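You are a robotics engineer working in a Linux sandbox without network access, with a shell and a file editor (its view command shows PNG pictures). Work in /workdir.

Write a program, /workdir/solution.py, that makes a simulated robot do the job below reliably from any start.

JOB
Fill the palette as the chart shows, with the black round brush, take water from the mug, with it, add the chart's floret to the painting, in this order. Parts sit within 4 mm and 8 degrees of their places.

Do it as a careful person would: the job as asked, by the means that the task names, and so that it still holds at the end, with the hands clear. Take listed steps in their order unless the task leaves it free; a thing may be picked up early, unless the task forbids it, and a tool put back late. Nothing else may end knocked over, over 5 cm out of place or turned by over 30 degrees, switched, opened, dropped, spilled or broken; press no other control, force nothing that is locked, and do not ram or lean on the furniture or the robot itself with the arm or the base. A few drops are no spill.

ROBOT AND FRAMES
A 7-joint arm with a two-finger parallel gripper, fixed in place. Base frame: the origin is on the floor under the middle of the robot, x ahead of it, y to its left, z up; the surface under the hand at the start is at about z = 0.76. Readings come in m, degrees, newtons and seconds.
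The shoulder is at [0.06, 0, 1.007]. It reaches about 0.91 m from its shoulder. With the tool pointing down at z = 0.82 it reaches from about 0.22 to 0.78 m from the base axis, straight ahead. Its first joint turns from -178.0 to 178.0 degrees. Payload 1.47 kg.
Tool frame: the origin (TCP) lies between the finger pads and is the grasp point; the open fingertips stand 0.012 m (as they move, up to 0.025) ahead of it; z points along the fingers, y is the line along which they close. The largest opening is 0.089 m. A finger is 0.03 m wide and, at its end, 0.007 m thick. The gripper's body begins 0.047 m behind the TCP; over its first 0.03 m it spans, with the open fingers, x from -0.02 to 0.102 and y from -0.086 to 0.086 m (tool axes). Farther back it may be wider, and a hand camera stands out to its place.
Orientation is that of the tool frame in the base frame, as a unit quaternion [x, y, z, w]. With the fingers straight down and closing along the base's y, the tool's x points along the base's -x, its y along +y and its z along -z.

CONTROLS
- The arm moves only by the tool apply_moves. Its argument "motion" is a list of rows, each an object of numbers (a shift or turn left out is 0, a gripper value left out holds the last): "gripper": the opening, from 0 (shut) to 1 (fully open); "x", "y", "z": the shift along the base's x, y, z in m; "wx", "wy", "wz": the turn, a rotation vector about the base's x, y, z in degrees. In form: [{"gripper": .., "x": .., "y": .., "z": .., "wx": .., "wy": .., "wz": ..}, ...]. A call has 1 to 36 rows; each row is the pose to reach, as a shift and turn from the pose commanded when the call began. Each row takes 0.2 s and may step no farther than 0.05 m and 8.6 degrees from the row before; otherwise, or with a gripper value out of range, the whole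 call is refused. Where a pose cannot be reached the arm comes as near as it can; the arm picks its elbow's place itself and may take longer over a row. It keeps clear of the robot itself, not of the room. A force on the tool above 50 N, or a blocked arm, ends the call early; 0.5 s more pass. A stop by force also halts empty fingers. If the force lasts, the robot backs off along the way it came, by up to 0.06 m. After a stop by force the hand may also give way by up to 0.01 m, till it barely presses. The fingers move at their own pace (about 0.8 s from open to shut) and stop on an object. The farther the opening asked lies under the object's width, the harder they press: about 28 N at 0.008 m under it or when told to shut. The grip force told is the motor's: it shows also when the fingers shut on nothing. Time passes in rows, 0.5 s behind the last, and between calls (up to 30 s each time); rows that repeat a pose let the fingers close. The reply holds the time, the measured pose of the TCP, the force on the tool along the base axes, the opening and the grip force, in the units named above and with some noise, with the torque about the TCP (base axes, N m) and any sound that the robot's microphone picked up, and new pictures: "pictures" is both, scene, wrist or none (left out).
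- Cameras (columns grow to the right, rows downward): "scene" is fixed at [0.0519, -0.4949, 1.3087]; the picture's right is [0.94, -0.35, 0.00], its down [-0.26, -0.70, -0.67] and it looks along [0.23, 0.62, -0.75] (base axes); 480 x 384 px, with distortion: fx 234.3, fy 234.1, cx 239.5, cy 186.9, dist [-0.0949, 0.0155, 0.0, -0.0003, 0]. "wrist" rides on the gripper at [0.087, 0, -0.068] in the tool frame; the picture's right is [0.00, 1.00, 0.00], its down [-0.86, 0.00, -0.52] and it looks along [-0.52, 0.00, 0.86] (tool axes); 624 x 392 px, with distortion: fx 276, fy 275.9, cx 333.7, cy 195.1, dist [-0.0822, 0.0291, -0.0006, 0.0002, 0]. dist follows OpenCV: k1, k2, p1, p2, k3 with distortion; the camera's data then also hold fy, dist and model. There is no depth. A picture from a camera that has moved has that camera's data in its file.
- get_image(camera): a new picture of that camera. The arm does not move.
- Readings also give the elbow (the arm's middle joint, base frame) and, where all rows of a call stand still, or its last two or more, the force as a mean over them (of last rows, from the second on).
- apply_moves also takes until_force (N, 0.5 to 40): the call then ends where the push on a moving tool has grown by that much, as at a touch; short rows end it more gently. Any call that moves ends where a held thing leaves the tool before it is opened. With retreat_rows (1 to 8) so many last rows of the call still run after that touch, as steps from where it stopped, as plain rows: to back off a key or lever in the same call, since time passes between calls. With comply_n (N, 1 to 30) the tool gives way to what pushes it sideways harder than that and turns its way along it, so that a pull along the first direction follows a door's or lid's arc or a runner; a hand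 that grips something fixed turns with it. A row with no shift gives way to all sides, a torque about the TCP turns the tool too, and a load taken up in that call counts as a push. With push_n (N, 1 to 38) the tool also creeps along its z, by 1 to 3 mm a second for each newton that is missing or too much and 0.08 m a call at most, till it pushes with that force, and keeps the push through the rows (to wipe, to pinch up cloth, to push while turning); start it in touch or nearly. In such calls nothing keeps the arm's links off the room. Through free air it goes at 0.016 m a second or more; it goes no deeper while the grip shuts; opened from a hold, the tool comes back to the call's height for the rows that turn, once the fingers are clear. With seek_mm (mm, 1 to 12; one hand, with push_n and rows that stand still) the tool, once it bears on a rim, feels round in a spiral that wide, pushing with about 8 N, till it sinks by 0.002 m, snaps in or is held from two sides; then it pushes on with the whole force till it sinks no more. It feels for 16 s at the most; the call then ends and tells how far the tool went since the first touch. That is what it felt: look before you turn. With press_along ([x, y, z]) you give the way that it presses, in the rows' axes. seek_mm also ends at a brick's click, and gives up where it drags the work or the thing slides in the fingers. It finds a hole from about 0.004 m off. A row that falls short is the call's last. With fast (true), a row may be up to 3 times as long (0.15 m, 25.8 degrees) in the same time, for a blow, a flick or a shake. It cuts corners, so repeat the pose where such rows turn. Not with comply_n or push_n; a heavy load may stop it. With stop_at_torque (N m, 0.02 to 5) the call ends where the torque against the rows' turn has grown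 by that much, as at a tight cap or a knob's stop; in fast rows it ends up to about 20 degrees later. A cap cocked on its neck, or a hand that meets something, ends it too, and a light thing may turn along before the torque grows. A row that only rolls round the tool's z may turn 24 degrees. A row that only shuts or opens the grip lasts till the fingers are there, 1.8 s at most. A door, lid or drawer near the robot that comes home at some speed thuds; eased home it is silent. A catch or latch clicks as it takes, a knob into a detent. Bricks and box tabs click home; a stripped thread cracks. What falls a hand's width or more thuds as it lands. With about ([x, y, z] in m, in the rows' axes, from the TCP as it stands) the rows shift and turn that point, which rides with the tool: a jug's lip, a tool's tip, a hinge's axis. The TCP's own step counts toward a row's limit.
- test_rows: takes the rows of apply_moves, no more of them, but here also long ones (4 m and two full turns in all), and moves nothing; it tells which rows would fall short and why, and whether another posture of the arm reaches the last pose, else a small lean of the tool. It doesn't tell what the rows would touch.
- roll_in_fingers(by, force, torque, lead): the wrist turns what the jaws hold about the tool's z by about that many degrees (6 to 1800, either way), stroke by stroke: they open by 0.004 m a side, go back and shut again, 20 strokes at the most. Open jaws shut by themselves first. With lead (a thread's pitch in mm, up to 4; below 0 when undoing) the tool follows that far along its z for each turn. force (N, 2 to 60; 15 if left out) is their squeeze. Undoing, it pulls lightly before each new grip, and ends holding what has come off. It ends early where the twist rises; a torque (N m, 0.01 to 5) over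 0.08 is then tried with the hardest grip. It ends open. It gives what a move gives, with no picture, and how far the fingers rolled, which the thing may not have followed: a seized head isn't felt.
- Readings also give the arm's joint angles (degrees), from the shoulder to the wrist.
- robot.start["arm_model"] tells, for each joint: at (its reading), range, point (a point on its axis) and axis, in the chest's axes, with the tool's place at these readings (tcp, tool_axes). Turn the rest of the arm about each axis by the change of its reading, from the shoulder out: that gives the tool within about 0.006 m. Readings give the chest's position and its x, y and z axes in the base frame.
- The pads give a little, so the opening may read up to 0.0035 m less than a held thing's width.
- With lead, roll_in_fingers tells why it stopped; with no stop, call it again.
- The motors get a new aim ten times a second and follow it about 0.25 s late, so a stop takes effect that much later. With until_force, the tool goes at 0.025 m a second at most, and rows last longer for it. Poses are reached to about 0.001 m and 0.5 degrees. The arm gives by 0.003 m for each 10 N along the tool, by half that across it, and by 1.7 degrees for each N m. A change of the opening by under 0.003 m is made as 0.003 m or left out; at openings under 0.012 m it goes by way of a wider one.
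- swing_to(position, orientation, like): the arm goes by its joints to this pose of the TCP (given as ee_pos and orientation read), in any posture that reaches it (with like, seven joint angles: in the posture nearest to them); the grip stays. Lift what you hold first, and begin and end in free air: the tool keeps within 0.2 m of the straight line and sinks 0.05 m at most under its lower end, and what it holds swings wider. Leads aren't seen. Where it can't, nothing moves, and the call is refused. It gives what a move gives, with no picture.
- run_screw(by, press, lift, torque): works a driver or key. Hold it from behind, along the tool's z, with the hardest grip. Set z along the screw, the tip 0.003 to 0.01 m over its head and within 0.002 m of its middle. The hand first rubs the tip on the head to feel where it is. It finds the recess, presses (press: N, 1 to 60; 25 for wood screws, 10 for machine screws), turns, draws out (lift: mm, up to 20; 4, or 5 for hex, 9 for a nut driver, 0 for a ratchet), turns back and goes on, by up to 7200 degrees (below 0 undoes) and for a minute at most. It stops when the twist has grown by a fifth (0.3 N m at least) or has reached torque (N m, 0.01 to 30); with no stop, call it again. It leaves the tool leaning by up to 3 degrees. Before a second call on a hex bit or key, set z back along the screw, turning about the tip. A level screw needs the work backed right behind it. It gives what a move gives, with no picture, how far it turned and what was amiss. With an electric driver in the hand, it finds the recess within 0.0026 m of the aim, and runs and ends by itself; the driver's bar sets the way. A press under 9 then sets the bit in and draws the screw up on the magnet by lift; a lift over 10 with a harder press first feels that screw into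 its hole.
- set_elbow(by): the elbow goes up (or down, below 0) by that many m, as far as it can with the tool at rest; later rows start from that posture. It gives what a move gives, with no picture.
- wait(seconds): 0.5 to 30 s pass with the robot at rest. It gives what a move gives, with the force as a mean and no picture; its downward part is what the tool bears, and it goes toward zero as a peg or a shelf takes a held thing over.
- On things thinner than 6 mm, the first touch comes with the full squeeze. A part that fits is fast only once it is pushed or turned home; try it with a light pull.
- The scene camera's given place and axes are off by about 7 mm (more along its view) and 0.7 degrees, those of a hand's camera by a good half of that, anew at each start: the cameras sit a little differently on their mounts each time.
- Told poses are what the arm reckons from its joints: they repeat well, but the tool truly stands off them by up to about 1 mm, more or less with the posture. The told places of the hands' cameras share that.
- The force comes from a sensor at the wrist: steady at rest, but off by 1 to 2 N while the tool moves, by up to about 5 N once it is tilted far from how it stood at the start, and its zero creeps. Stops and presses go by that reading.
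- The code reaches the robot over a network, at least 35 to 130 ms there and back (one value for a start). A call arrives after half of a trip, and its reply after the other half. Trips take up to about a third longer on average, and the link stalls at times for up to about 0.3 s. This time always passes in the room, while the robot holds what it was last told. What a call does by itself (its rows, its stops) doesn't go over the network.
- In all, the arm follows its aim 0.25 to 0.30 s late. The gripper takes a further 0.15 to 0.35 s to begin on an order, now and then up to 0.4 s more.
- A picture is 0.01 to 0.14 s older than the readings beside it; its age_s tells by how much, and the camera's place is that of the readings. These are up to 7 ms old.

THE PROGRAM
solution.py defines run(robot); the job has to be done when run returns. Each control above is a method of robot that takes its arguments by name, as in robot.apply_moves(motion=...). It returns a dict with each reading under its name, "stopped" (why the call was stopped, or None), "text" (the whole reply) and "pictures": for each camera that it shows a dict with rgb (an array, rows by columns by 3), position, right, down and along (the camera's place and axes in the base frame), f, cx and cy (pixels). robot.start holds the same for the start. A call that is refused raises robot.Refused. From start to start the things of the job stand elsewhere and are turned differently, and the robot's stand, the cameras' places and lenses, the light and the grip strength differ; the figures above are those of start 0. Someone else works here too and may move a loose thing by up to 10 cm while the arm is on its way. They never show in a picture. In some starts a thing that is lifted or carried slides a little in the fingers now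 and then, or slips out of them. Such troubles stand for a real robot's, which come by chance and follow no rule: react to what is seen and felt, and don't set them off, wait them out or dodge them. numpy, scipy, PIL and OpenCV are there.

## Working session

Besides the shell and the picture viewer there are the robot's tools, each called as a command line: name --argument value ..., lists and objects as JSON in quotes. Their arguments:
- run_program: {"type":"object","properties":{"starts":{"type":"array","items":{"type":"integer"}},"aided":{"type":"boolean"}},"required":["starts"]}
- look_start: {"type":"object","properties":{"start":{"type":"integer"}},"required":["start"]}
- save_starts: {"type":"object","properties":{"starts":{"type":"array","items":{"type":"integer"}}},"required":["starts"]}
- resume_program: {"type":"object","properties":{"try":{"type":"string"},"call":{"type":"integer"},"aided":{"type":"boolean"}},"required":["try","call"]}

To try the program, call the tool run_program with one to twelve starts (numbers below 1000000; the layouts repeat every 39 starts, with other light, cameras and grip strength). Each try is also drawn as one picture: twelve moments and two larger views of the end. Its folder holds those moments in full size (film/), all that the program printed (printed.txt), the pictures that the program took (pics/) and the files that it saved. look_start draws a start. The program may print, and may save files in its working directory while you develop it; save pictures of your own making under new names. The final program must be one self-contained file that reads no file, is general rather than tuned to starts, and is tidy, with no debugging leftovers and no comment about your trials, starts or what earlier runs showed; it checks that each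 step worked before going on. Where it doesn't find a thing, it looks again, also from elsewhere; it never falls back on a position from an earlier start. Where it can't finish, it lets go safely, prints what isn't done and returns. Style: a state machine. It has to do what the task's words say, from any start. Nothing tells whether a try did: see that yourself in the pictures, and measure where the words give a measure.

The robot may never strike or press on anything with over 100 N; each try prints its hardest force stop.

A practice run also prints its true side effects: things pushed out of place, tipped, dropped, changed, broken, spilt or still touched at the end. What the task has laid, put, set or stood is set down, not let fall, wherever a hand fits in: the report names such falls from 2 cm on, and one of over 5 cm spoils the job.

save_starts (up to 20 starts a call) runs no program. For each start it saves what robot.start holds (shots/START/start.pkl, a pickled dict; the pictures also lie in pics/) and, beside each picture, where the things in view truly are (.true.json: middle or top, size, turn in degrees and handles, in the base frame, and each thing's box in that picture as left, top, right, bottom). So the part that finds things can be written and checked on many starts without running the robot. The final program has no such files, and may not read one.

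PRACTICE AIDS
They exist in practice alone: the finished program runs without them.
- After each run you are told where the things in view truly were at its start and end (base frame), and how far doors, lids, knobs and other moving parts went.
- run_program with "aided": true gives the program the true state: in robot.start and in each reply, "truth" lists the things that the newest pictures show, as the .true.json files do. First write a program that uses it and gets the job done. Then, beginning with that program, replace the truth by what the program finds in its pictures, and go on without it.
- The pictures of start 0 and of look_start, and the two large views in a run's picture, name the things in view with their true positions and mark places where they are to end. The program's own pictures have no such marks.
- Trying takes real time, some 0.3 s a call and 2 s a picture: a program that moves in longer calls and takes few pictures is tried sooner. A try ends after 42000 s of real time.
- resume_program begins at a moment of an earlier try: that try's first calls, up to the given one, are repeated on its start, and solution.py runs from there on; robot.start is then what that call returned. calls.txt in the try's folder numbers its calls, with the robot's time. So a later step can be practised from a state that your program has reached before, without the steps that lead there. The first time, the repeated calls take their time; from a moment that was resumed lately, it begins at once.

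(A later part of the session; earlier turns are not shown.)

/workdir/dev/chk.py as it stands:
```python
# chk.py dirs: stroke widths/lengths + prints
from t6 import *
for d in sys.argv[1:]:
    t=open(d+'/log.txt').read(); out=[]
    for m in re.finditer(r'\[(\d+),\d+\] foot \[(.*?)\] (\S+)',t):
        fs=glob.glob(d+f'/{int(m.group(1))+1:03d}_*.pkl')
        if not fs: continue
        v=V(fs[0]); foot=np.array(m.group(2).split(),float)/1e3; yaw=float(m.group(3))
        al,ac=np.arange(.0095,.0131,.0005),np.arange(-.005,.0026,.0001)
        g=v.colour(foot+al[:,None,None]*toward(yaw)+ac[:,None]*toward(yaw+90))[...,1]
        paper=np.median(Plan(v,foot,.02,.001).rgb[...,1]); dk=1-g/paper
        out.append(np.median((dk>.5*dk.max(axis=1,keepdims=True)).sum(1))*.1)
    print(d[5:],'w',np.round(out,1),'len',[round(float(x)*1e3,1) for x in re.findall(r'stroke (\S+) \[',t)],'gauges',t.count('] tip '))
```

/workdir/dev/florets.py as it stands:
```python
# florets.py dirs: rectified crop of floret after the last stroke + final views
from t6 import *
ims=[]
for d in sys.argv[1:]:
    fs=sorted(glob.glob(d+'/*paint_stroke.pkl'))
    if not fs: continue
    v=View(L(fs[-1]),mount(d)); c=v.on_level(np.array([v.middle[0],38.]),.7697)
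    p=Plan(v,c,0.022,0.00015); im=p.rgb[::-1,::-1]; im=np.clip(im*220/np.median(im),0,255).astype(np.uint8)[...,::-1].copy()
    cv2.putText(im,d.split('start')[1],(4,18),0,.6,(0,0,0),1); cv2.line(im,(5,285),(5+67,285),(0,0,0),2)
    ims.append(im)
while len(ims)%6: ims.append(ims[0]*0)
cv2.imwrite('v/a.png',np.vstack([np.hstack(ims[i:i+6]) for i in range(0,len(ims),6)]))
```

run_program --starts '[21,22,23,24,25,26,27,28,30,31,32,33]'

```text
start 21: the program ran to its end; ended at 489 s after 230 calls; force stops 0; side effects: none; picture: runs/023_start21/film.png
truly, at the start (base frame, m): lemon yellow paint pan middle [0.578, 0.214, 0.764], turned -92.0 degrees; yellow ochre paint pan middle [0.558, -0.167, 0.764], turned -77.0 degrees; orange paint pan middle [0.503, -0.196, 0.764], turned -106.0 degrees; scarlet paint pan middle [0.637, 0.262, 0.764], turned -95.0 degrees; rose paint pan middle [0.571, -0.111, 0.764], turned -103.0 degrees; violet paint pan middle [0.635, 0.214, 0.764], turned -74.0 degrees; ultramarine paint pan middle [0.628, -0.16, 0.764], turned -79.0 degrees; turquoise paint pan middle [0.48, 0.256, 0.764], turned -87.0 degrees; sap green paint pan middle [0.627, -0.122, 0.764], turned -90.0 degrees; burnt sienna paint pan middle [0.476, 0.199, 0.764], turned -96.0 degrees; blue grey paint pan middle [0.563, 0.269, 0.764], turned -89.0 degrees; lamp black paint pan middle [0.498, -0.118, 0.764], turned -87.0 degrees; black round brush middle [0.755, -0.006, 0.774], turned -57.0 degrees; marbled mug middle [0.764, -0.198, 0.812], turned -76.0 degrees; begun flower painting middle [0.8, 0.047, 0.769], its own corners [[0.728, 0.125, 0.769], [0.701, 0.009, 0.769], [0.871, -0.031, 0.769], [0.898, 0.085, 0.769]], 100% lying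 open; graphite pencil middle [0.59, 0.395, 0.764], turned 4.0 degrees
truly, at the end (base frame, m): lemon yellow paint pan middle [0.611, 0.146, 0.766], turned -101.0 degrees; yellow ochre paint pan middle [0.604, 0.109, 0.766], turned -101.0 degrees; orange paint pan middle [0.596, 0.071, 0.766], turned -101.0 degrees; scarlet paint pan middle [0.59, 0.033, 0.766], turned -100.0 degrees; rose paint pan middle [0.583, -0.006, 0.766], turned -101.0 degrees; violet paint pan middle [0.576, -0.043, 0.766], turned -101.0 degrees; ultramarine paint pan middle [0.574, 0.154, 0.766], turned -102.0 degrees; turquoise paint pan middle [0.566, 0.115, 0.766], turned -101.0 degrees; sap green paint pan middle [0.558, 0.077, 0.766], turned -101.0 degrees; burnt sienna paint pan middle [0.552, 0.039, 0.766], turned -100.0 degrees; blue grey paint pan middle [0.545, 0.002, 0.766], turned -101.0 degrees; lamp black paint pan middle [0.537, -0.035, 0.766], turned -101.0 degrees; black round brush middle [0.756, -0.006, 0.774], turned -57.0 degrees; marbled mug middle [0.764, -0.198, 0.812], turned -76.0 degrees; begun flower painting middle [0.8, 0.047, 0.769], its own corners [[0.729, 0.125, 0.769], [0.701, 0.01, 0.769], [0.871, -0.032, 0.769], [0.899, 0.084, 0.769]], 100% lying open; folding palette middle [0.574, 0.055, 0.766], turned -101.0 degrees
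truly, parts that move: palette lid turns from 0 (shut) to 180 (open) degrees: 180 at the start, 180 to 180 on the way, 180 at the end; brush tuft turns from 0 (shut) to 75 (open) degrees: 0 at the start, 0 to 0 on the way, 0 at the end; pad cover turns from 0 (shut) to 184 (open) degrees: -0 at the start, -0 to -0 on the way, -0 at the end
[80] The job is done.

start 22: the program ran to its end; ended at 479 s after 234 calls; force stops 0; side effects: none; picture: runs/023_start22/film.png
truly, at the start (base frame, m): lemon yellow paint pan middle [0.513, 0.212, 0.764], turned -86.0 degrees; yellow ochre paint pan middle [0.531, -0.18, 0.764], turned -90.0 degrees; orange paint pan middle [0.437, -0.172, 0.764], turned -97.0 degrees; scarlet paint pan middle [0.601, 0.26, 0.764], turned -93.0 degrees; rose paint pan middle [0.511, -0.107, 0.764], turned -82.0 degrees; violet paint pan middle [0.596, 0.216, 0.764], turned -78.0 degrees; ultramarine paint pan middle [0.581, -0.197, 0.764], turned -95.0 degrees; turquoise paint pan middle [0.459, 0.282, 0.764], turned -90.0 degrees; sap green paint pan middle [0.579, -0.125, 0.764], turned -96.0 degrees; burnt sienna paint pan middle [0.453, 0.222, 0.764], turned -107.0 degrees; blue grey paint pan middle [0.513, 0.249, 0.764], turned -83.0 degrees; lamp black paint pan middle [0.446, -0.121, 0.764], turned -130.0 degrees; black round brush middle [0.705, -0.006, 0.774], turned -57.0 degrees; marbled mug middle [0.722, -0.192, 0.812], turned -80.0 degrees; begun flower painting middle [0.749, 0.047, 0.769], its own corners [[0.678, 0.125, 0.769], [0.651, 0.01, 0.769], [0.821, -0.031, 0.769], [0.848, 0.085, 0.769]], 100% lying open; blotting cloth middle [0.538, -0.337, 0.763], its own corners [[0.446, -0.258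, 0.763], [0.459, -0.425, 0.763], [0.625, -0.414, 0.766], [0.613, -0.247, 0.763]], 100% lying open
truly, at the end (base frame, m): lemon yellow paint pan middle [0.561, 0.143, 0.766], turned -101.0 degrees; yellow ochre paint pan middle [0.554, 0.104, 0.766], turned -100.0 degrees; orange paint pan middle [0.548, 0.067, 0.766], turned -100.0 degrees; scarlet paint pan middle [0.539, 0.029, 0.766], turned -101.0 degrees; rose paint pan middle [0.533, -0.009, 0.766], turned -101.0 degrees; violet paint pan middle [0.527, -0.047, 0.766], turned -101.0 degrees; ultramarine paint pan middle [0.523, 0.149, 0.766], turned -101.0 degrees; turquoise paint pan middle [0.516, 0.112, 0.766], turned -101.0 degrees; sap green paint pan middle [0.509, 0.074, 0.766], turned -101.0 degrees; burnt sienna paint pan middle [0.502, 0.035, 0.766], turned -100.0 degrees; blue grey paint pan middle [0.494, -0.004, 0.766], turned -100.0 degrees; lamp black paint pan middle [0.489, -0.041, 0.766], turned -101.0 degrees; black round brush middle [0.707, -0.007, 0.774], turned -57.0 degrees; marbled mug middle [0.722, -0.192, 0.812], turned -80.0 degrees; begun flower painting middle [0.751, 0.047, 0.769], its own corners [[0.679, 0.125, 0.769], [0.652, 0.01, 0.769], [0.822, -0.031, 0.769], [0.85, 0.085, 0.769]], 100% lying open; folding palette middle [0.524, 0.051, 0.766], turned -100.0 degrees
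truly, parts that move: palette lid turns from 0 (shut) to 180 (open) degrees: 180 at the start, 180 to 180 on the way, 180 at the end; brush tuft turns from 0 (shut) to 75 (open) degrees: 0 at the start, 0 to 0 on the way, 0 at the end; pad cover turns from 0 (shut) to 184 (open) degrees: -0 at the start, -0 to -0 on the way, -0 at the end
[81] The job is done.

start 23: the program ran to its end; ended at 523 s after 249 calls; force stops 0; side effects: none; picture: runs/023_start23/film.png
truly, at the start (base frame, m): lemon yellow paint pan middle [0.518, 0.112, 0.764], turned -102.0 degrees; yellow ochre paint pan middle [0.513, -0.299, 0.764], turned -118.0 degrees; orange paint pan middle [0.446, -0.292, 0.764], turned -66.0 degrees; scarlet paint pan middle [0.585, 0.16, 0.764], turned -86.0 degrees; rose paint pan middle [0.507, -0.211, 0.764], turned -75.0 degrees; violet paint pan middle [0.58, 0.123, 0.764], turned -97.0 degrees; ultramarine paint pan middle [0.57, -0.266, 0.764], turned -118.0 degrees; turquoise paint pan middle [0.437, 0.172, 0.764], turned -90.0 degrees; sap green paint pan middle [0.561, -0.202, 0.764], turned -97.0 degrees; burnt sienna paint pan middle [0.448, 0.115, 0.764], turned -83.0 degrees; blue grey paint pan middle [0.501, 0.167, 0.764], turned -92.0 degrees; lamp black paint pan middle [0.428, -0.224, 0.764], turned -68.0 degrees; black round brush middle [0.705, -0.106, 0.774], turned -57.0 degrees; marbled mug middle [0.736, -0.271, 0.812], turned -91.0 degrees; begun flower painting middle [0.749, -0.053, 0.769], its own corners [[0.678, 0.025, 0.769], [0.651, -0.091, 0.769], [0.821, -0.131, 0.769], [0.848, -0.015, 0.769]], 100% lying open; folding palette middle [0.524, -0.047, 0.766], turned -101.0 degrees
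truly, at the end (base frame, m): lemon yellow paint pan middle [0.564, 0.044, 0.766], turned -100.0 degrees; yellow ochre paint pan middle [0.556, 0.005, 0.766], turned -101.0 degrees; orange paint pan middle [0.549, -0.033, 0.766], turned -101.0 degrees; scarlet paint pan middle [0.542, -0.071, 0.766], turned -100.0 degrees; rose paint pan middle [0.535, -0.108, 0.766], turned -101.0 degrees; violet paint pan middle [0.528, -0.146, 0.766], turned -100.0 degrees; ultramarine paint pan middle [0.525, 0.05, 0.766], turned -100.0 degrees; turquoise paint pan middle [0.517, 0.013, 0.766], turned -101.0 degrees; sap green paint pan middle [0.511, -0.025, 0.766], turned -100.0 degrees; burnt sienna paint pan middle [0.504, -0.063, 0.766], turned -100.0 degrees; blue grey paint pan middle [0.496, -0.101, 0.766], turned -101.0 degrees; lamp black paint pan middle [0.49, -0.14, 0.766], turned -100.0 degrees; black round brush middle [0.707, -0.105, 0.774], turned -57.0 degrees; marbled mug middle [0.736, -0.271, 0.812], turned -91.0 degrees; begun flower painting middle [0.75, -0.053, 0.769], its own corners [[0.678, 0.025, 0.769], [0.651, -0.091, 0.769], [0.821, -0.131, 0.769], [0.849, -0.015, 0.769]], 100% lying open; folding palette middle [0.526, -0.048, 0.766], turned -101.0 degrees
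truly, parts that move: palette lid turns from 0 (shut) to 180 (open) degrees: 180 at the start, 180 to 180 on the way, 180 at the end; pad cover turns from 0 (shut) to 184 (open) degrees: -0 at the start, -0 to -0 on the way, -0 at the end; brush tuft turns from 0 (shut) to 75 (open) degrees: 0 at the start, 0 to 0 on the way, 0 at the end
[81] The job is done.

start 24: the program ran to its end; ended at 483 s after 230 calls; force stops 0; side effects: none; picture: runs/023_start24/film.png
truly, at the start (base frame, m): lemon yellow paint pan middle [0.512, 0.205, 0.764], turned -83.0 degrees; yellow ochre paint pan middle [0.51, -0.172, 0.764], turned -82.0 degrees; orange paint pan middle [0.446, -0.191, 0.764], turned -71.0 degrees; scarlet paint pan middle [0.584, 0.255, 0.764], turned -82.0 degrees; rose paint pan middle [0.522, -0.124, 0.764], turned -96.0 degrees; violet paint pan middle [0.585, 0.205, 0.764], turned -93.0 degrees; ultramarine paint pan middle [0.571, -0.167, 0.764], turned -99.0 degrees; turquoise paint pan middle [0.468, 0.261, 0.764], turned -83.0 degrees; sap green paint pan middle [0.571, -0.124, 0.764], turned -84.0 degrees; burnt sienna paint pan middle [0.442, 0.211, 0.764], turned -76.0 degrees; blue grey paint pan middle [0.524, 0.263, 0.764], turned -89.0 degrees; lamp black paint pan middle [0.432, -0.123, 0.764], turned -81.0 degrees; black round brush middle [0.705, -0.006, 0.774], turned -57.0 degrees; marbled mug middle [0.738, -0.188, 0.812], turned -98.0 degrees; begun flower painting middle [0.749, 0.047, 0.769], its own corners [[0.678, 0.125, 0.769], [0.651, 0.01, 0.769], [0.821, -0.031, 0.769], [0.848, 0.085, 0.769]], 100% lying open; blotting cloth middle [0.538, -0.337, 0.763], its own corners [[0.446, -0.258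, 0.763], [0.459, -0.425, 0.763], [0.625, -0.414, 0.766], [0.613, -0.247, 0.763]], 100% lying open
truly, at the end (base frame, m): lemon yellow paint pan middle [0.562, 0.143, 0.766], turned -101.0 degrees; yellow ochre paint pan middle [0.554, 0.104, 0.766], turned -101.0 degrees; orange paint pan middle [0.548, 0.068, 0.766], turned -101.0 degrees; scarlet paint pan middle [0.54, 0.03, 0.766], turned -101.0 degrees; rose paint pan middle [0.533, -0.008, 0.766], turned -101.0 degrees; violet paint pan middle [0.527, -0.045, 0.766], turned -101.0 degrees; ultramarine paint pan middle [0.524, 0.15, 0.766], turned -101.0 degrees; turquoise paint pan middle [0.516, 0.112, 0.766], turned -101.0 degrees; sap green paint pan middle [0.509, 0.074, 0.766], turned -101.0 degrees; burnt sienna paint pan middle [0.502, 0.036, 0.766], turned -101.0 degrees; blue grey paint pan middle [0.495, -0.001, 0.766], turned -101.0 degrees; lamp black paint pan middle [0.487, -0.04, 0.766], turned -101.0 degrees; black round brush middle [0.707, -0.006, 0.774], turned -57.0 degrees; marbled mug middle [0.738, -0.188, 0.812], turned -98.0 degrees; begun flower painting middle [0.75, 0.048, 0.769], its own corners [[0.678, 0.126, 0.769], [0.651, 0.01, 0.769], [0.821, -0.03, 0.769], [0.849, 0.086, 0.769]], 100% lying open; folding palette middle [0.524, 0.052, 0.766], turned -101.0 degrees
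truly, parts that move: palette lid turns from 0 (shut) to 180 (open) degrees: 180 at the start, 180 to 180 on the way, 180 at the end; pad cover turns from 0 (shut) to 184 (open) degrees: -0 at the start, -0 to -0 on the way, -0 at the end; brush tuft turns from 0 (shut) to 75 (open) degrees: -0 at the start, -0 to -0 on the way, -0 at the end
[80] The job is done.

start 25: the program ran to its end; ended at 471 s after 236 calls; force stops 0; side effects: none; picture: runs/023_start25/film.png
truly, at the start (base frame, m): lemon yellow paint pan middle [0.518, 0.27, 0.764], turned -88.0 degrees; yellow ochre paint pan middle [0.499, -0.12, 0.764], turned -75.0 degrees; orange paint pan middle [0.427, -0.121, 0.764], turned -101.0 degrees; scarlet paint pan middle [0.593, 0.318, 0.764], turned -95.0 degrees; rose paint pan middle [0.518, -0.067, 0.764], turned -83.0 degrees; violet paint pan middle [0.566, 0.266, 0.764], turned -77.0 degrees; ultramarine paint pan middle [0.563, -0.127, 0.764], turned -86.0 degrees; turquoise paint pan middle [0.445, 0.331, 0.764], turned -88.0 degrees; sap green paint pan middle [0.576, -0.066, 0.764], turned -97.0 degrees; burnt sienna paint pan middle [0.458, 0.284, 0.764], turned -114.0 degrees; blue grey paint pan middle [0.522, 0.319, 0.764], turned -102.0 degrees; lamp black paint pan middle [0.468, -0.062, 0.764], turned -87.0 degrees; black round brush middle [0.705, 0.044, 0.774], turned -57.0 degrees; marbled mug middle [0.724, -0.167, 0.812], turned -81.0 degrees; begun flower painting middle [0.75, 0.097, 0.769], its own corners [[0.678, 0.175, 0.769], [0.651, 0.059, 0.769], [0.821, 0.019, 0.769], [0.848, 0.135, 0.769]], 100% lying open; folding palette middle [0.524, 0.103, 0.766], turned -101.0 degrees
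truly, at the end (base frame, m): lemon yellow paint pan middle [0.562, 0.195, 0.766], turned -100.0 degrees; yellow ochre paint pan middle [0.556, 0.157, 0.766], turned -101.0 degrees; orange paint pan middle [0.549, 0.118, 0.766], turned -101.0 degrees; scarlet paint pan middle [0.542, 0.081, 0.766], turned -101.0 degrees; rose paint pan middle [0.533, 0.043, 0.766], turned -101.0 degrees; violet paint pan middle [0.528, 0.005, 0.766], turned -101.0 degrees; ultramarine paint pan middle [0.525, 0.201, 0.766], turned -101.0 degrees; turquoise paint pan middle [0.518, 0.164, 0.766], turned -101.0 degrees; sap green paint pan middle [0.51, 0.126, 0.766], turned -101.0 degrees; burnt sienna paint pan middle [0.504, 0.088, 0.766], turned -101.0 degrees; blue grey paint pan middle [0.496, 0.051, 0.766], turned -101.0 degrees; lamp black paint pan middle [0.489, 0.012, 0.766], turned -101.0 degrees; black round brush middle [0.706, 0.044, 0.774], turned -57.0 degrees; marbled mug middle [0.724, -0.167, 0.812], turned -81.0 degrees; begun flower painting middle [0.75, 0.097, 0.769], its own corners [[0.679, 0.175, 0.769], [0.651, 0.06, 0.769], [0.821, 0.019, 0.769], [0.849, 0.135, 0.769]], 100% lying open; folding palette middle [0.526, 0.103, 0.766], turned -101.0 degrees
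truly, parts that move: palette lid turns from 0 (shut) to 180 (open) degrees: 180 at the start, 180 to 180 on the way, 180 at the end; brush tuft turns from 0 (shut) to 75 (open) degrees: 0 at the start, 0 to 0 on the way, 0 at the end; pad cover turns from 0 (shut) to 184 (open) degrees: -0 at the start, -0 to -0 on the way, -0 at the end
[80] The job is done.

start 26: the program ran to its end; ended at 498 s after 237 calls; force stops 0; side effects: none; picture: runs/023_start26/film.png
truly, at the start (base frame, m): lemon yellow paint pan middle [0.504, 0.261, 0.764], turned -83.0 degrees; yellow ochre paint pan middle [0.521, -0.144, 0.764], turned -109.0 degrees; orange paint pan middle [0.44, -0.111, 0.764], turned -98.0 degrees; scarlet paint pan middle [0.587, 0.313, 0.764], turned -103.0 degrees; rose paint pan middle [0.497, -0.077, 0.764], turned -93.0 degrees; violet paint pan middle [0.586, 0.267, 0.764], turned -101.0 degrees; ultramarine paint pan middle [0.581, -0.133, 0.764], turned -81.0 degrees; sap green paint pan middle [0.578, -0.068, 0.764], turned -100.0 degrees; burnt sienna paint pan middle [0.445, 0.258, 0.764], turned -98.0 degrees; blue grey paint pan middle [0.512, 0.32, 0.764], turned -80.0 degrees; lamp black paint pan middle [0.451, -0.072, 0.764], turned -90.0 degrees; black round brush middle [0.705, 0.044, 0.774], turned -57.0 degrees; marbled mug middle [0.723, -0.148, 0.812], turned -103.0 degrees; begun flower painting middle [0.75, 0.097, 0.769], its own corners [[0.678, 0.175, 0.769], [0.651, 0.059, 0.769], [0.821, 0.019, 0.769], [0.848, 0.135, 0.769]], 100% lying open; blotting cloth middle [0.538, -0.287, 0.763], its own corners [[0.446, -0.208, 0.763], [0.458, -0.375, 0.763], [0.625, -0.364, 0.766], [0.613, -0.198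, 0.763]], 100% lying open; dark red round brush middle [0.696, -0.093, 0.783], turned -60.0 degrees
truly, at the end (base frame, m): lemon yellow paint pan middle [0.562, 0.192, 0.766], turned -101.0 degrees; yellow ochre paint pan middle [0.555, 0.156, 0.766], turned -102.0 degrees; orange paint pan middle [0.547, 0.117, 0.766], turned -102.0 degrees; scarlet paint pan middle [0.541, 0.081, 0.766], turned -101.0 degrees; rose paint pan middle [0.533, 0.042, 0.766], turned -102.0 degrees; violet paint pan middle [0.526, 0.005, 0.766], turned -101.0 degrees; ultramarine paint pan middle [0.523, 0.201, 0.766], turned -101.0 degrees; turquoise paint pan middle [0.516, 0.163, 0.766], turned -101.0 degrees; sap green paint pan middle [0.509, 0.124, 0.766], turned -100.0 degrees; burnt sienna paint pan middle [0.502, 0.087, 0.766], turned -101.0 degrees; blue grey paint pan middle [0.495, 0.049, 0.766], turned -101.0 degrees; lamp black paint pan middle [0.488, 0.012, 0.766], turned -101.0 degrees; black round brush middle [0.707, 0.044, 0.774], turned -57.0 degrees; marbled mug middle [0.723, -0.148, 0.812], turned -103.0 degrees; begun flower painting middle [0.75, 0.097, 0.769], its own corners [[0.678, 0.175, 0.769], [0.651, 0.059, 0.769], [0.821, 0.019, 0.769], [0.848, 0.135, 0.769]], 100% lying open; folding palette middle [0.525, 0.103, 0.766], turned -101.0 degrees
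truly, parts that move: palette lid turns from 0 (shut) to 180 (open) degrees: 180 at the start, 180 to 180 on the way, 180 at the end; pad cover turns from 0 (shut) to 184 (open) degrees: -0 at the start, -0 to -0 on the way, -0 at the end; brush tuft turns from 0 (shut) to 75 (open) degrees: 0 at the start, 0 to 0 on the way, 0 at the end
[81] The job is done.

start 27: the program ran to its end; ended at 514 s after 250 calls; force stops 0; side effects: none; picture: runs/023_start27/film.png
truly, at the start (base frame, m): lemon yellow paint pan middle [0.498, 0.166, 0.764], turned -84.0 degrees; yellow ochre paint pan middle [0.524, -0.215, 0.764], turned -70.0 degrees; orange paint pan middle [0.448, -0.242, 0.764], turned -104.0 degrees; scarlet paint pan middle [0.571, 0.202, 0.764], turned -94.0 degrees; rose paint pan middle [0.506, -0.162, 0.764], turned -97.0 degrees; violet paint pan middle [0.571, 0.156, 0.764], turned -76.0 degrees; ultramarine paint pan middle [0.576, -0.23, 0.764], turned -103.0 degrees; turquoise paint pan middle [0.431, 0.214, 0.764], turned -68.0 degrees; sap green paint pan middle [0.575, -0.176, 0.764], turned -85.0 degrees; burnt sienna paint pan middle [0.446, 0.171, 0.764], turned -95.0 degrees; blue grey paint pan middle [0.493, 0.211, 0.764], turned -99.0 degrees; lamp black paint pan middle [0.442, -0.176, 0.764], turned -73.0 degrees; black round brush middle [0.705, -0.056, 0.774], turned -57.0 degrees; marbled mug middle [0.727, -0.228, 0.812], turned -96.0 degrees; begun flower painting middle [0.749, -0.003, 0.769], its own corners [[0.678, 0.075, 0.769], [0.651, -0.041, 0.769], [0.821, -0.081, 0.769], [0.848, 0.035, 0.769]], 100% lying open; folding palette middle [0.524, 0.003, 0.766], turned -101.0 degrees
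truly, at the end (base frame, m): lemon yellow paint pan middle [0.563, 0.092, 0.766], turned -101.0 degrees; yellow ochre paint pan middle [0.556, 0.055, 0.766], turned -101.0 degrees; orange paint pan middle [0.55, 0.017, 0.766], turned -100.0 degrees; scarlet paint pan middle [0.542, -0.022, 0.766], turned -101.0 degrees; rose paint pan middle [0.536, -0.06, 0.766], turned -101.0 degrees; violet paint pan middle [0.529, -0.097, 0.766], turned -101.0 degrees; ultramarine paint pan middle [0.525, 0.1, 0.766], turned -101.0 degrees; turquoise paint pan middle [0.519, 0.061, 0.766], turned -101.0 degrees; sap green paint pan middle [0.511, 0.024, 0.766], turned -101.0 degrees; burnt sienna paint pan middle [0.505, -0.014, 0.766], turned -101.0 degrees; blue grey paint pan middle [0.497, -0.052, 0.766], turned -101.0 degrees; lamp black paint pan middle [0.49, -0.09, 0.766], turned -100.0 degrees; black round brush middle [0.706, -0.056, 0.774], turned -56.0 degrees; marbled mug middle [0.727, -0.228, 0.812], turned -96.0 degrees; begun flower painting middle [0.749, -0.002, 0.769], its own corners [[0.676, 0.075, 0.769], [0.65, -0.042, 0.769], [0.821, -0.079, 0.769], [0.847, 0.037, 0.769]], 100% lying open; folding palette middle [0.526, 0.001, 0.766], turned -100.0 degrees
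truly, parts that move: palette lid turns from 0 (shut) to 180 (open) degrees: 180 at the start, 180 to 180 on the way, 180 at the end; pad cover turns from 0 (shut) to 184 (open) degrees: -0 at the start, -0 to -0 on the way, -0 at the end; brush tuft turns from 0 (shut) to 75 (open) degrees: 0 at the start, 0 to 0 on the way, 0 at the end
[79] The job is done.

start 28: the program ran to its end; ended at 555 s after 255 calls; force stops 0; side effects: none; picture: runs/023_start28/film.png
truly, at the start (base frame, m): lemon yellow paint pan middle [0.506, 0.307, 0.764], turned -86.0 degrees; yellow ochre paint pan middle [0.507, -0.077, 0.764], turned -84.0 degrees; orange paint pan middle [0.439, -0.094, 0.764], turned -78.0 degrees; scarlet paint pan middle [0.6, 0.368, 0.764], turned -64.0 degrees; rose paint pan middle [0.525, -0.012, 0.764], turned -80.0 degrees; violet paint pan middle [0.595, 0.308, 0.764], turned -91.0 degrees; ultramarine paint pan middle [0.568, -0.085, 0.764], turned -75.0 degrees; turquoise paint pan middle [0.431, 0.375, 0.764], turned -79.0 degrees; sap green paint pan middle [0.581, -0.018, 0.764], turned -85.0 degrees; burnt sienna paint pan middle [0.425, 0.319, 0.764], turned -105.0 degrees; blue grey paint pan middle [0.497, 0.345, 0.764], turned -83.0 degrees; lamp black paint pan middle [0.442, -0.042, 0.764], turned -116.0 degrees; black round brush middle [0.705, 0.094, 0.774], turned -57.0 degrees; marbled mug middle [0.718, -0.111, 0.812], turned -86.0 degrees; begun flower painting middle [0.75, 0.147, 0.769], its own corners [[0.678, 0.225, 0.769], [0.651, 0.109, 0.769], [0.821, 0.069, 0.769], [0.848, 0.185, 0.769]], 100% lying open; folding palette middle [0.524, 0.153, 0.766], turned -101.0 degrees
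truly, at the end (base frame, m): lemon yellow paint pan middle [0.561, 0.244, 0.766], turned -102.0 degrees; yellow ochre paint pan middle [0.554, 0.207, 0.766], turned -101.0 degrees; orange paint pan middle [0.546, 0.17, 0.766], turned -101.0 degrees; scarlet paint pan middle [0.538, 0.132, 0.766], turned -101.0 degrees; rose paint pan middle [0.531, 0.093, 0.766], turned -101.0 degrees; violet paint pan middle [0.524, 0.056, 0.766], turned -101.0 degrees; ultramarine paint pan middle [0.524, 0.251, 0.766], turned -101.0 degrees; turquoise paint pan middle [0.516, 0.214, 0.766], turned -101.0 degrees; sap green paint pan middle [0.508, 0.176, 0.766], turned -101.0 degrees; burnt sienna paint pan middle [0.501, 0.139, 0.766], turned -101.0 degrees; blue grey paint pan middle [0.494, 0.102, 0.766], turned -101.0 degrees; lamp black paint pan middle [0.487, 0.064, 0.766], turned -101.0 degrees; black round brush middle [0.706, 0.094, 0.774], turned -57.0 degrees; marbled mug middle [0.718, -0.111, 0.812], turned -86.0 degrees; begun flower painting middle [0.75, 0.147, 0.769], its own corners [[0.678, 0.225, 0.769], [0.651, 0.109, 0.769], [0.822, 0.07, 0.769], [0.848, 0.186, 0.769]], 100% lying open; folding palette middle [0.524, 0.154, 0.766], turned -101.0 degrees
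truly, parts that move: palette lid turns from 0 (shut) to 180 (open) degrees: 180 at the start, 180 to 180 on the way, 180 at the end; brush tuft turns from 0 (shut) to 75 (open) degrees: 0 at the start, 0 to 0 on the way, 0 at the end; pad cover turns from 0 (shut) to 184 (open) degrees: -0 at the start, -0 to -0 on the way, -0 at the end
[19] GRIP_PAN: the fingers missed the pan
[88] The job is done.

start 30: the program ran to its end; ended at 474 s after 236 calls; force stops 0; side effects: none; picture: runs/023_start30/film.png
truly, at the start (base frame, m): lemon yellow paint pan middle [0.512, 0.164, 0.764], turned -80.0 degrees; yellow ochre paint pan middle [0.523, -0.219, 0.764], turned -85.0 degrees; orange paint pan middle [0.473, -0.23, 0.764], turned -86.0 degrees; scarlet paint pan middle [0.602, 0.208, 0.764], turned -86.0 degrees; rose paint pan middle [0.524, -0.151, 0.764], turned -97.0 degrees; violet paint pan middle [0.594, 0.154, 0.764], turned -94.0 degrees; ultramarine paint pan middle [0.57, -0.223, 0.764], turned -87.0 degrees; turquoise paint pan middle [0.437, 0.207, 0.764], turned -95.0 degrees; sap green paint pan middle [0.578, -0.167, 0.764], turned -100.0 degrees; burnt sienna paint pan middle [0.451, 0.161, 0.764], turned -76.0 degrees; blue grey paint pan middle [0.526, 0.2, 0.764], turned -89.0 degrees; lamp black paint pan middle [0.477, -0.18, 0.764], turned -97.0 degrees; black round brush middle [0.705, -0.056, 0.774], turned -57.0 degrees; marbled mug middle [0.722, -0.247, 0.812], turned -91.0 degrees; begun flower painting middle [0.749, -0.003, 0.769], its own corners [[0.678, 0.075, 0.769], [0.651, -0.041, 0.769], [0.821, -0.081, 0.769], [0.848, 0.035, 0.769]], 100% lying open; folding palette middle [0.524, 0.003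, 0.766], turned -101.0 degrees
truly, at the end (base frame, m): lemon yellow paint pan middle [0.562, 0.093, 0.766], turned -101.0 degrees; yellow ochre paint pan middle [0.555, 0.056, 0.766], turned -101.0 degrees; orange paint pan middle [0.548, 0.018, 0.766], turned -101.0 degrees; scarlet paint pan middle [0.541, -0.02, 0.766], turned -100.0 degrees; rose paint pan middle [0.534, -0.058, 0.766], turned -101.0 degrees; violet paint pan middle [0.527, -0.096, 0.766], turned -101.0 degrees; ultramarine paint pan middle [0.524, 0.1, 0.766], turned -101.0 degrees; turquoise paint pan middle [0.517, 0.062, 0.766], turned -101.0 degrees; sap green paint pan middle [0.51, 0.025, 0.766], turned -101.0 degrees; burnt sienna paint pan middle [0.503, -0.013, 0.766], turned -100.0 degrees; blue grey paint pan middle [0.495, -0.05, 0.766], turned -101.0 degrees; lamp black paint pan middle [0.488, -0.09, 0.766], turned -101.0 degrees; black round brush middle [0.706, -0.055, 0.774], turned -57.0 degrees; marbled mug middle [0.722, -0.247, 0.812], turned -91.0 degrees; begun flower painting middle [0.75, -0.003, 0.769], its own corners [[0.68, 0.075, 0.769], [0.651, -0.04, 0.769], [0.821, -0.082, 0.769], [0.85, 0.033, 0.769]], 100% lying open; folding palette middle [0.525, 0.002, 0.766], turned -101.0 degrees
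truly, parts that move: palette lid turns from 0 (shut) to 180 (open) degrees: 180 at the start, 180 to 180 on the way, 180 at the end; pad cover turns from 0 (shut) to 184 (open) degrees: -0 at the start, -0 to -0 on the way, -0 at the end; brush tuft turns from 0 (shut) to 75 (open) degrees: 0 at the start, 0 to 0.1 on the way, 0 at the end
[80] The job is done.

start 31: the program ran to its end; ended at 563 s after 275 calls; force stops 0; side effects: none; picture: runs/023_start31/film.png
truly, at the start (base frame, m): lemon yellow paint pan middle [0.506, 0.227, 0.764], turned -93.0 degrees; yellow ochre paint pan middle [0.511, -0.191, 0.764], turned -66.0 degrees; orange paint pan middle [0.427, -0.188, 0.764], turned -89.0 degrees; scarlet paint pan middle [0.568, 0.258, 0.764], turned -97.0 degrees; rose paint pan middle [0.52, -0.122, 0.764], turned -80.0 degrees; violet paint pan middle [0.582, 0.21, 0.764], turned -89.0 degrees; ultramarine paint pan middle [0.561, -0.191, 0.764], turned -80.0 degrees; turquoise paint pan middle [0.445, 0.284, 0.764], turned -120.0 degrees; sap green paint pan middle [0.583, -0.133, 0.764], turned -81.0 degrees; burnt sienna paint pan middle [0.427, 0.219, 0.764], turned -90.0 degrees; blue grey paint pan middle [0.495, 0.267, 0.764], turned -87.0 degrees; lamp black paint pan middle [0.455, -0.113, 0.764], turned -100.0 degrees; black round brush middle [0.705, -0.006, 0.774], turned -57.0 degrees; marbled mug middle [0.758, -0.16, 0.812], turned -93.0 degrees; begun flower painting middle [0.749, 0.047, 0.769], its own corners [[0.678, 0.125, 0.769], [0.651, 0.01, 0.769], [0.821, -0.031, 0.769], [0.848, 0.085, 0.769]], 100% lying open; blotting cloth middle [0.538, -0.337, 0.763], its own corners [[0.446, -0.258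, 0.763], [0.459, -0.425, 0.763], [0.625, -0.414, 0.766], [0.613, -0.247, 0.763]], 100% lying open
truly, at the end (base frame, m): lemon yellow paint pan middle [0.563, 0.144, 0.766], turned -101.0 degrees; yellow ochre paint pan middle [0.556, 0.105, 0.766], turned -101.0 degrees; orange paint pan middle [0.549, 0.068, 0.766], turned -101.0 degrees; scarlet paint pan middle [0.542, 0.031, 0.766], turned -101.0 degrees; rose paint pan middle [0.535, -0.008, 0.766], turned -101.0 degrees; violet paint pan middle [0.527, -0.045, 0.766], turned -101.0 degrees; ultramarine paint pan middle [0.526, 0.151, 0.766], turned -100.0 degrees; turquoise paint pan middle [0.518, 0.113, 0.766], turned -101.0 degrees; sap green paint pan middle [0.511, 0.076, 0.766], turned -101.0 degrees; burnt sienna paint pan middle [0.503, 0.038, 0.766], turned -101.0 degrees; blue grey paint pan middle [0.496, 0.0, 0.766], turned -100.0 degrees; lamp black paint pan middle [0.488, -0.038, 0.766], turned -101.0 degrees; black round brush middle [0.706, -0.004, 0.774], turned -57.0 degrees; marbled mug middle [0.758, -0.16, 0.812], turned -93.0 degrees; begun flower painting middle [0.75, 0.047, 0.769], its own corners [[0.679, 0.126, 0.769], [0.651, 0.01, 0.769], [0.821, -0.031, 0.769], [0.849, 0.085, 0.769]], 100% lying open; folding palette middle [0.525, 0.053, 0.766], turned -101.0 degrees
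truly, parts that move: palette lid turns from 0 (shut) to 180 (open) degrees: 180 at the start, 180 to 180 on the way, 180 at the end; pad cover turns from 0 (shut) to 184 (open) degrees: -0 at the start, -0 to -0 on the way, -0 at the end; brush tuft turns from 0 (shut) to 75 (open) degrees: 0 at the start, 0 to 0.1 on the way, 0.1 at the end
[10] GRIP_PAN: the pan is not where it was
[97] The job is done.

start 32: the program ran to its end; ended at 496 s after 238 calls; force stops 0; side effects: none; picture: runs/023_start32/film.png
truly, at the start (base frame, m): lemon yellow paint pan middle [0.501, 0.325, 0.764], turned -96.0 degrees; yellow ochre paint pan middle [0.523, -0.073, 0.764], turned -90.0 degrees; orange paint pan middle [0.441, -0.098, 0.764], turned -90.0 degrees; scarlet paint pan middle [0.582, 0.363, 0.764], turned -97.0 degrees; rose paint pan middle [0.516, -0.016, 0.764], turned -81.0 degrees; violet paint pan middle [0.58, 0.312, 0.764], turned -100.0 degrees; ultramarine paint pan middle [0.572, -0.065, 0.764], turned -87.0 degrees; turquoise paint pan middle [0.442, 0.384, 0.764], turned -74.0 degrees; sap green paint pan middle [0.574, -0.025, 0.764], turned -70.0 degrees; burnt sienna paint pan middle [0.428, 0.324, 0.764], turned -69.0 degrees; blue grey paint pan middle [0.493, 0.366, 0.764], turned -94.0 degrees; lamp black paint pan middle [0.466, -0.006, 0.764], turned -86.0 degrees; black round brush middle [0.705, 0.094, 0.774], turned -57.0 degrees; marbled mug middle [0.712, -0.098, 0.812], turned -103.0 degrees; begun flower painting middle [0.75, 0.147, 0.769], its own corners [[0.678, 0.225, 0.769], [0.651, 0.109, 0.769], [0.821, 0.069, 0.769], [0.848, 0.185, 0.769]], 100% lying open; blotting cloth middle [0.538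, -0.237, 0.763], its own corners [[0.446, -0.158, 0.763], [0.458, -0.325, 0.763], [0.625, -0.314, 0.766], [0.613, -0.148, 0.763]], 100% lying open
truly, at the end (base frame, m): lemon yellow paint pan middle [0.564, 0.248, 0.766], turned -101.0 degrees; yellow ochre paint pan middle [0.555, 0.21, 0.766], turned -101.0 degrees; orange paint pan middle [0.548, 0.171, 0.766], turned -101.0 degrees; scarlet paint pan middle [0.542, 0.134, 0.766], turned -101.0 degrees; rose paint pan middle [0.534, 0.095, 0.766], turned -101.0 degrees; violet paint pan middle [0.527, 0.058, 0.766], turned -101.0 degrees; ultramarine paint pan middle [0.525, 0.254, 0.766], turned -101.0 degrees; turquoise paint pan middle [0.518, 0.218, 0.766], turned -101.0 degrees; sap green paint pan middle [0.511, 0.18, 0.766], turned -101.0 degrees; burnt sienna paint pan middle [0.503, 0.142, 0.766], turned -101.0 degrees; blue grey paint pan middle [0.495, 0.103, 0.766], turned -100.0 degrees; lamp black paint pan middle [0.489, 0.066, 0.766], turned -100.0 degrees; black round brush middle [0.705, 0.094, 0.774], turned -57.0 degrees; marbled mug middle [0.712, -0.098, 0.812], turned -103.0 degrees; begun flower painting middle [0.75, 0.147, 0.769], its own corners [[0.678, 0.225, 0.769], [0.651, 0.11, 0.769], [0.821, 0.069, 0.769], [0.849, 0.184, 0.769]], 100% lying open; folding palette middle [0.525, 0.157, 0.766], turned -101.0 degrees
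truly, parts that move: palette lid turns from 0 (shut) to 180 (open) degrees: 180 at the start, 180 to 180 on the way, 180 at the end; pad cover turns from 0 (shut) to 184 (open) degrees: -0 at the start, -0 to -0 on the way, -0 at the end; brush tuft turns from 0 (shut) to 75 (open) degrees: 0 at the start, 0 to 0 on the way, 0 at the end
[81] The job is done.

start 33: the program ran to its end; ended at 491 s after 243 calls; force stops 0; side effects: none; picture: runs/023_start33/film.png
truly, at the start (base frame, m): lemon yellow paint pan middle [0.499, 0.162, 0.764], turned -102.0 degrees; yellow ochre paint pan middle [0.5, -0.209, 0.764], turned -101.0 degrees; orange paint pan middle [0.434, -0.242, 0.764], turned -63.0 degrees; scarlet paint pan middle [0.563, 0.217, 0.764], turned -95.0 degrees; rose paint pan middle [0.508, -0.16, 0.764], turned -100.0 degrees; violet paint pan middle [0.603, 0.172, 0.764], turned -102.0 degrees; ultramarine paint pan middle [0.565, -0.242, 0.764], turned -107.0 degrees; turquoise paint pan middle [0.45, 0.23, 0.764], turned -93.0 degrees; sap green paint pan middle [0.565, -0.174, 0.764], turned -61.0 degrees; burnt sienna paint pan middle [0.432, 0.157, 0.764], turned -92.0 degrees; blue grey paint pan middle [0.516, 0.214, 0.764], turned -96.0 degrees; lamp black paint pan middle [0.441, -0.169, 0.764], turned -90.0 degrees; black round brush middle [0.705, -0.056, 0.774], turned -57.0 degrees; marbled mug middle [0.737, -0.224, 0.812], turned -86.0 degrees; begun flower painting middle [0.749, -0.003, 0.769], its own corners [[0.678, 0.075, 0.769], [0.651, -0.041, 0.769], [0.821, -0.081, 0.769], [0.848, 0.035, 0.769]], 100% lying open; dark red round brush middle [0.695, -0.179, 0.783], turned -44.0 degrees
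truly, at the end (base frame, m): lemon yellow paint pan middle [0.562, 0.096, 0.766], turned -101.0 degrees; yellow ochre paint pan middle [0.555, 0.058, 0.766], turned -101.0 degrees; orange paint pan middle [0.548, 0.021, 0.766], turned -101.0 degrees; scarlet paint pan middle [0.541, -0.018, 0.766], turned -101.0 degrees; rose paint pan middle [0.534, -0.056, 0.766], turned -101.0 degrees; violet paint pan middle [0.527, -0.094, 0.766], turned -101.0 degrees; ultramarine paint pan middle [0.525, 0.103, 0.766], turned -101.0 degrees; turquoise paint pan middle [0.517, 0.065, 0.766], turned -101.0 degrees; sap green paint pan middle [0.51, 0.027, 0.766], turned -101.0 degrees; burnt sienna paint pan middle [0.503, -0.011, 0.766], turned -101.0 degrees; blue grey paint pan middle [0.496, -0.048, 0.766], turned -100.0 degrees; lamp black paint pan middle [0.488, -0.087, 0.766], turned -101.0 degrees; black round brush middle [0.705, -0.055, 0.774], turned -57.0 degrees; marbled mug middle [0.737, -0.224, 0.812], turned -86.0 degrees; begun flower painting middle [0.75, -0.003, 0.769], its own corners [[0.679, 0.075, 0.769], [0.651, -0.04, 0.769], [0.821, -0.081, 0.769], [0.849, 0.034, 0.769]], 100% lying open; folding palette middle [0.526, 0.005, 0.766], turned -101.0 degrees
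truly, parts that move: palette lid turns from 0 (shut) to 180 (open) degrees: 180 at the start, 180 to 180 on the way, 180 at the end; pad cover turns from 0 (shut) to 184 (open) degrees: -0 at the start, -0 to -0 on the way, -0 at the end; brush tuft turns from 0 (shut) to 75 (open) degrees: 0 at the start, 0 to 0.1 on the way, 0.1 at the end
[81] The job is done.
```

```bash
cd /workdir; python3 dev/chk.py runs/023_*; python3 dev/florets.py runs/023_*; for d in runs/023_*; do echo $(grep -h "pregrip\|closer" $d/log.txt | cut -d' ' -f2-) retries $(grep -c "seat \[" $d/log.txt); done
```

```text
023_start21 w [3.3 3.1 3.4 3.3] len [15.5, 16.5, 16.0, 16.5] gauges 1
023_start22 w [2.5 3.1 3.2 2.6] len [15.0, 16.0, 16.0, 16.0] gauges 1
023_start23 w [2.4 2.4 2.8 2.5] len [16.0, 15.5, 17.0, 16.5] gauges 1
023_start24 w [3.2 3.4 3.2 3.1] len [17.0, 16.0, 16.5, 16.5] gauges 1
023_start25 w [2.8 2.8 2.3 2.4] len [15.5, 15.5, 15.5, 14.5] gauges 1
023_start26 w [3.4 2.8 3.2 3.1] len [17.0, 17.0, 17.0, 17.5] gauges 1
023_start27 w [2.5 2.9 3.4 3.4] len [15.5, 14.5, 15.5, 17.0] gauges 1
023_start28 w [3.5 3.1 2.5 3.1] len [16.0, 16.5, 15.5, 16.0] gauges 1
023_start30 w [3.4 2.7 3.3 3.1] len [16.5, 15.5, 16.0, 17.5] gauges 1
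023_start31 w [2.7 3.6 2.4 4.4] len [15.0, 18.0, 15.5, 17.5] gauges 2
023_start32 w [3.2 3.  2.6 3. ] len [15.5, 16.5, 16.0, 15.5] gauges 1
023_start33 w [2.4 3.2 3.2 2.5] len [15.5, 17.0, 16.5, 16.0] gauges 1
pregrip [337.14 78.13] [337.31 80.04] closer [-1.19 0.28 0. ] retries 12
pregrip [338.49 80.82] [338.8 82.32] closer [ 0.13 -0.28 0. ] retries 12
pregrip [334.89 83.61] [334.46 88.49] closer [-0.96 -0.81 0. ] retries 12
pregrip [335.42 82.07] [334.91 85.25] closer [-0.97 -0.87 0. ] retries 12
pregrip [334.92 81.25] [335.17 83.21] closer [ 0.36 -0.38 0. ] retries 12
pregrip [327.58 83.67] [327.69 86.16] closer [-1.01 -1.1 0. ] retries 12
pregrip [334.32 81.77] [334.17 82.36] closer [-1.27 1.2 0. ] retries 12
pregrip [336.73 77.78] [336.27 77.53] closer [-0.13 0.6 0. ] retries 12
pregrip [330.26 77.8 ] [330.2 79.69] closer None retries 12
pregrip [331.27 78.24] [330.39 79.39] closer [0.31 0.47 0. ] closer [-0.33 0.18 0. ] retries 12
pregrip [334.9 75.79] [335.17 79.29] closer [ 1.95 -0.65 0. ] retries 14
pregrip [332.14 72.76] [331.08 73.88] closer None retries 12
```

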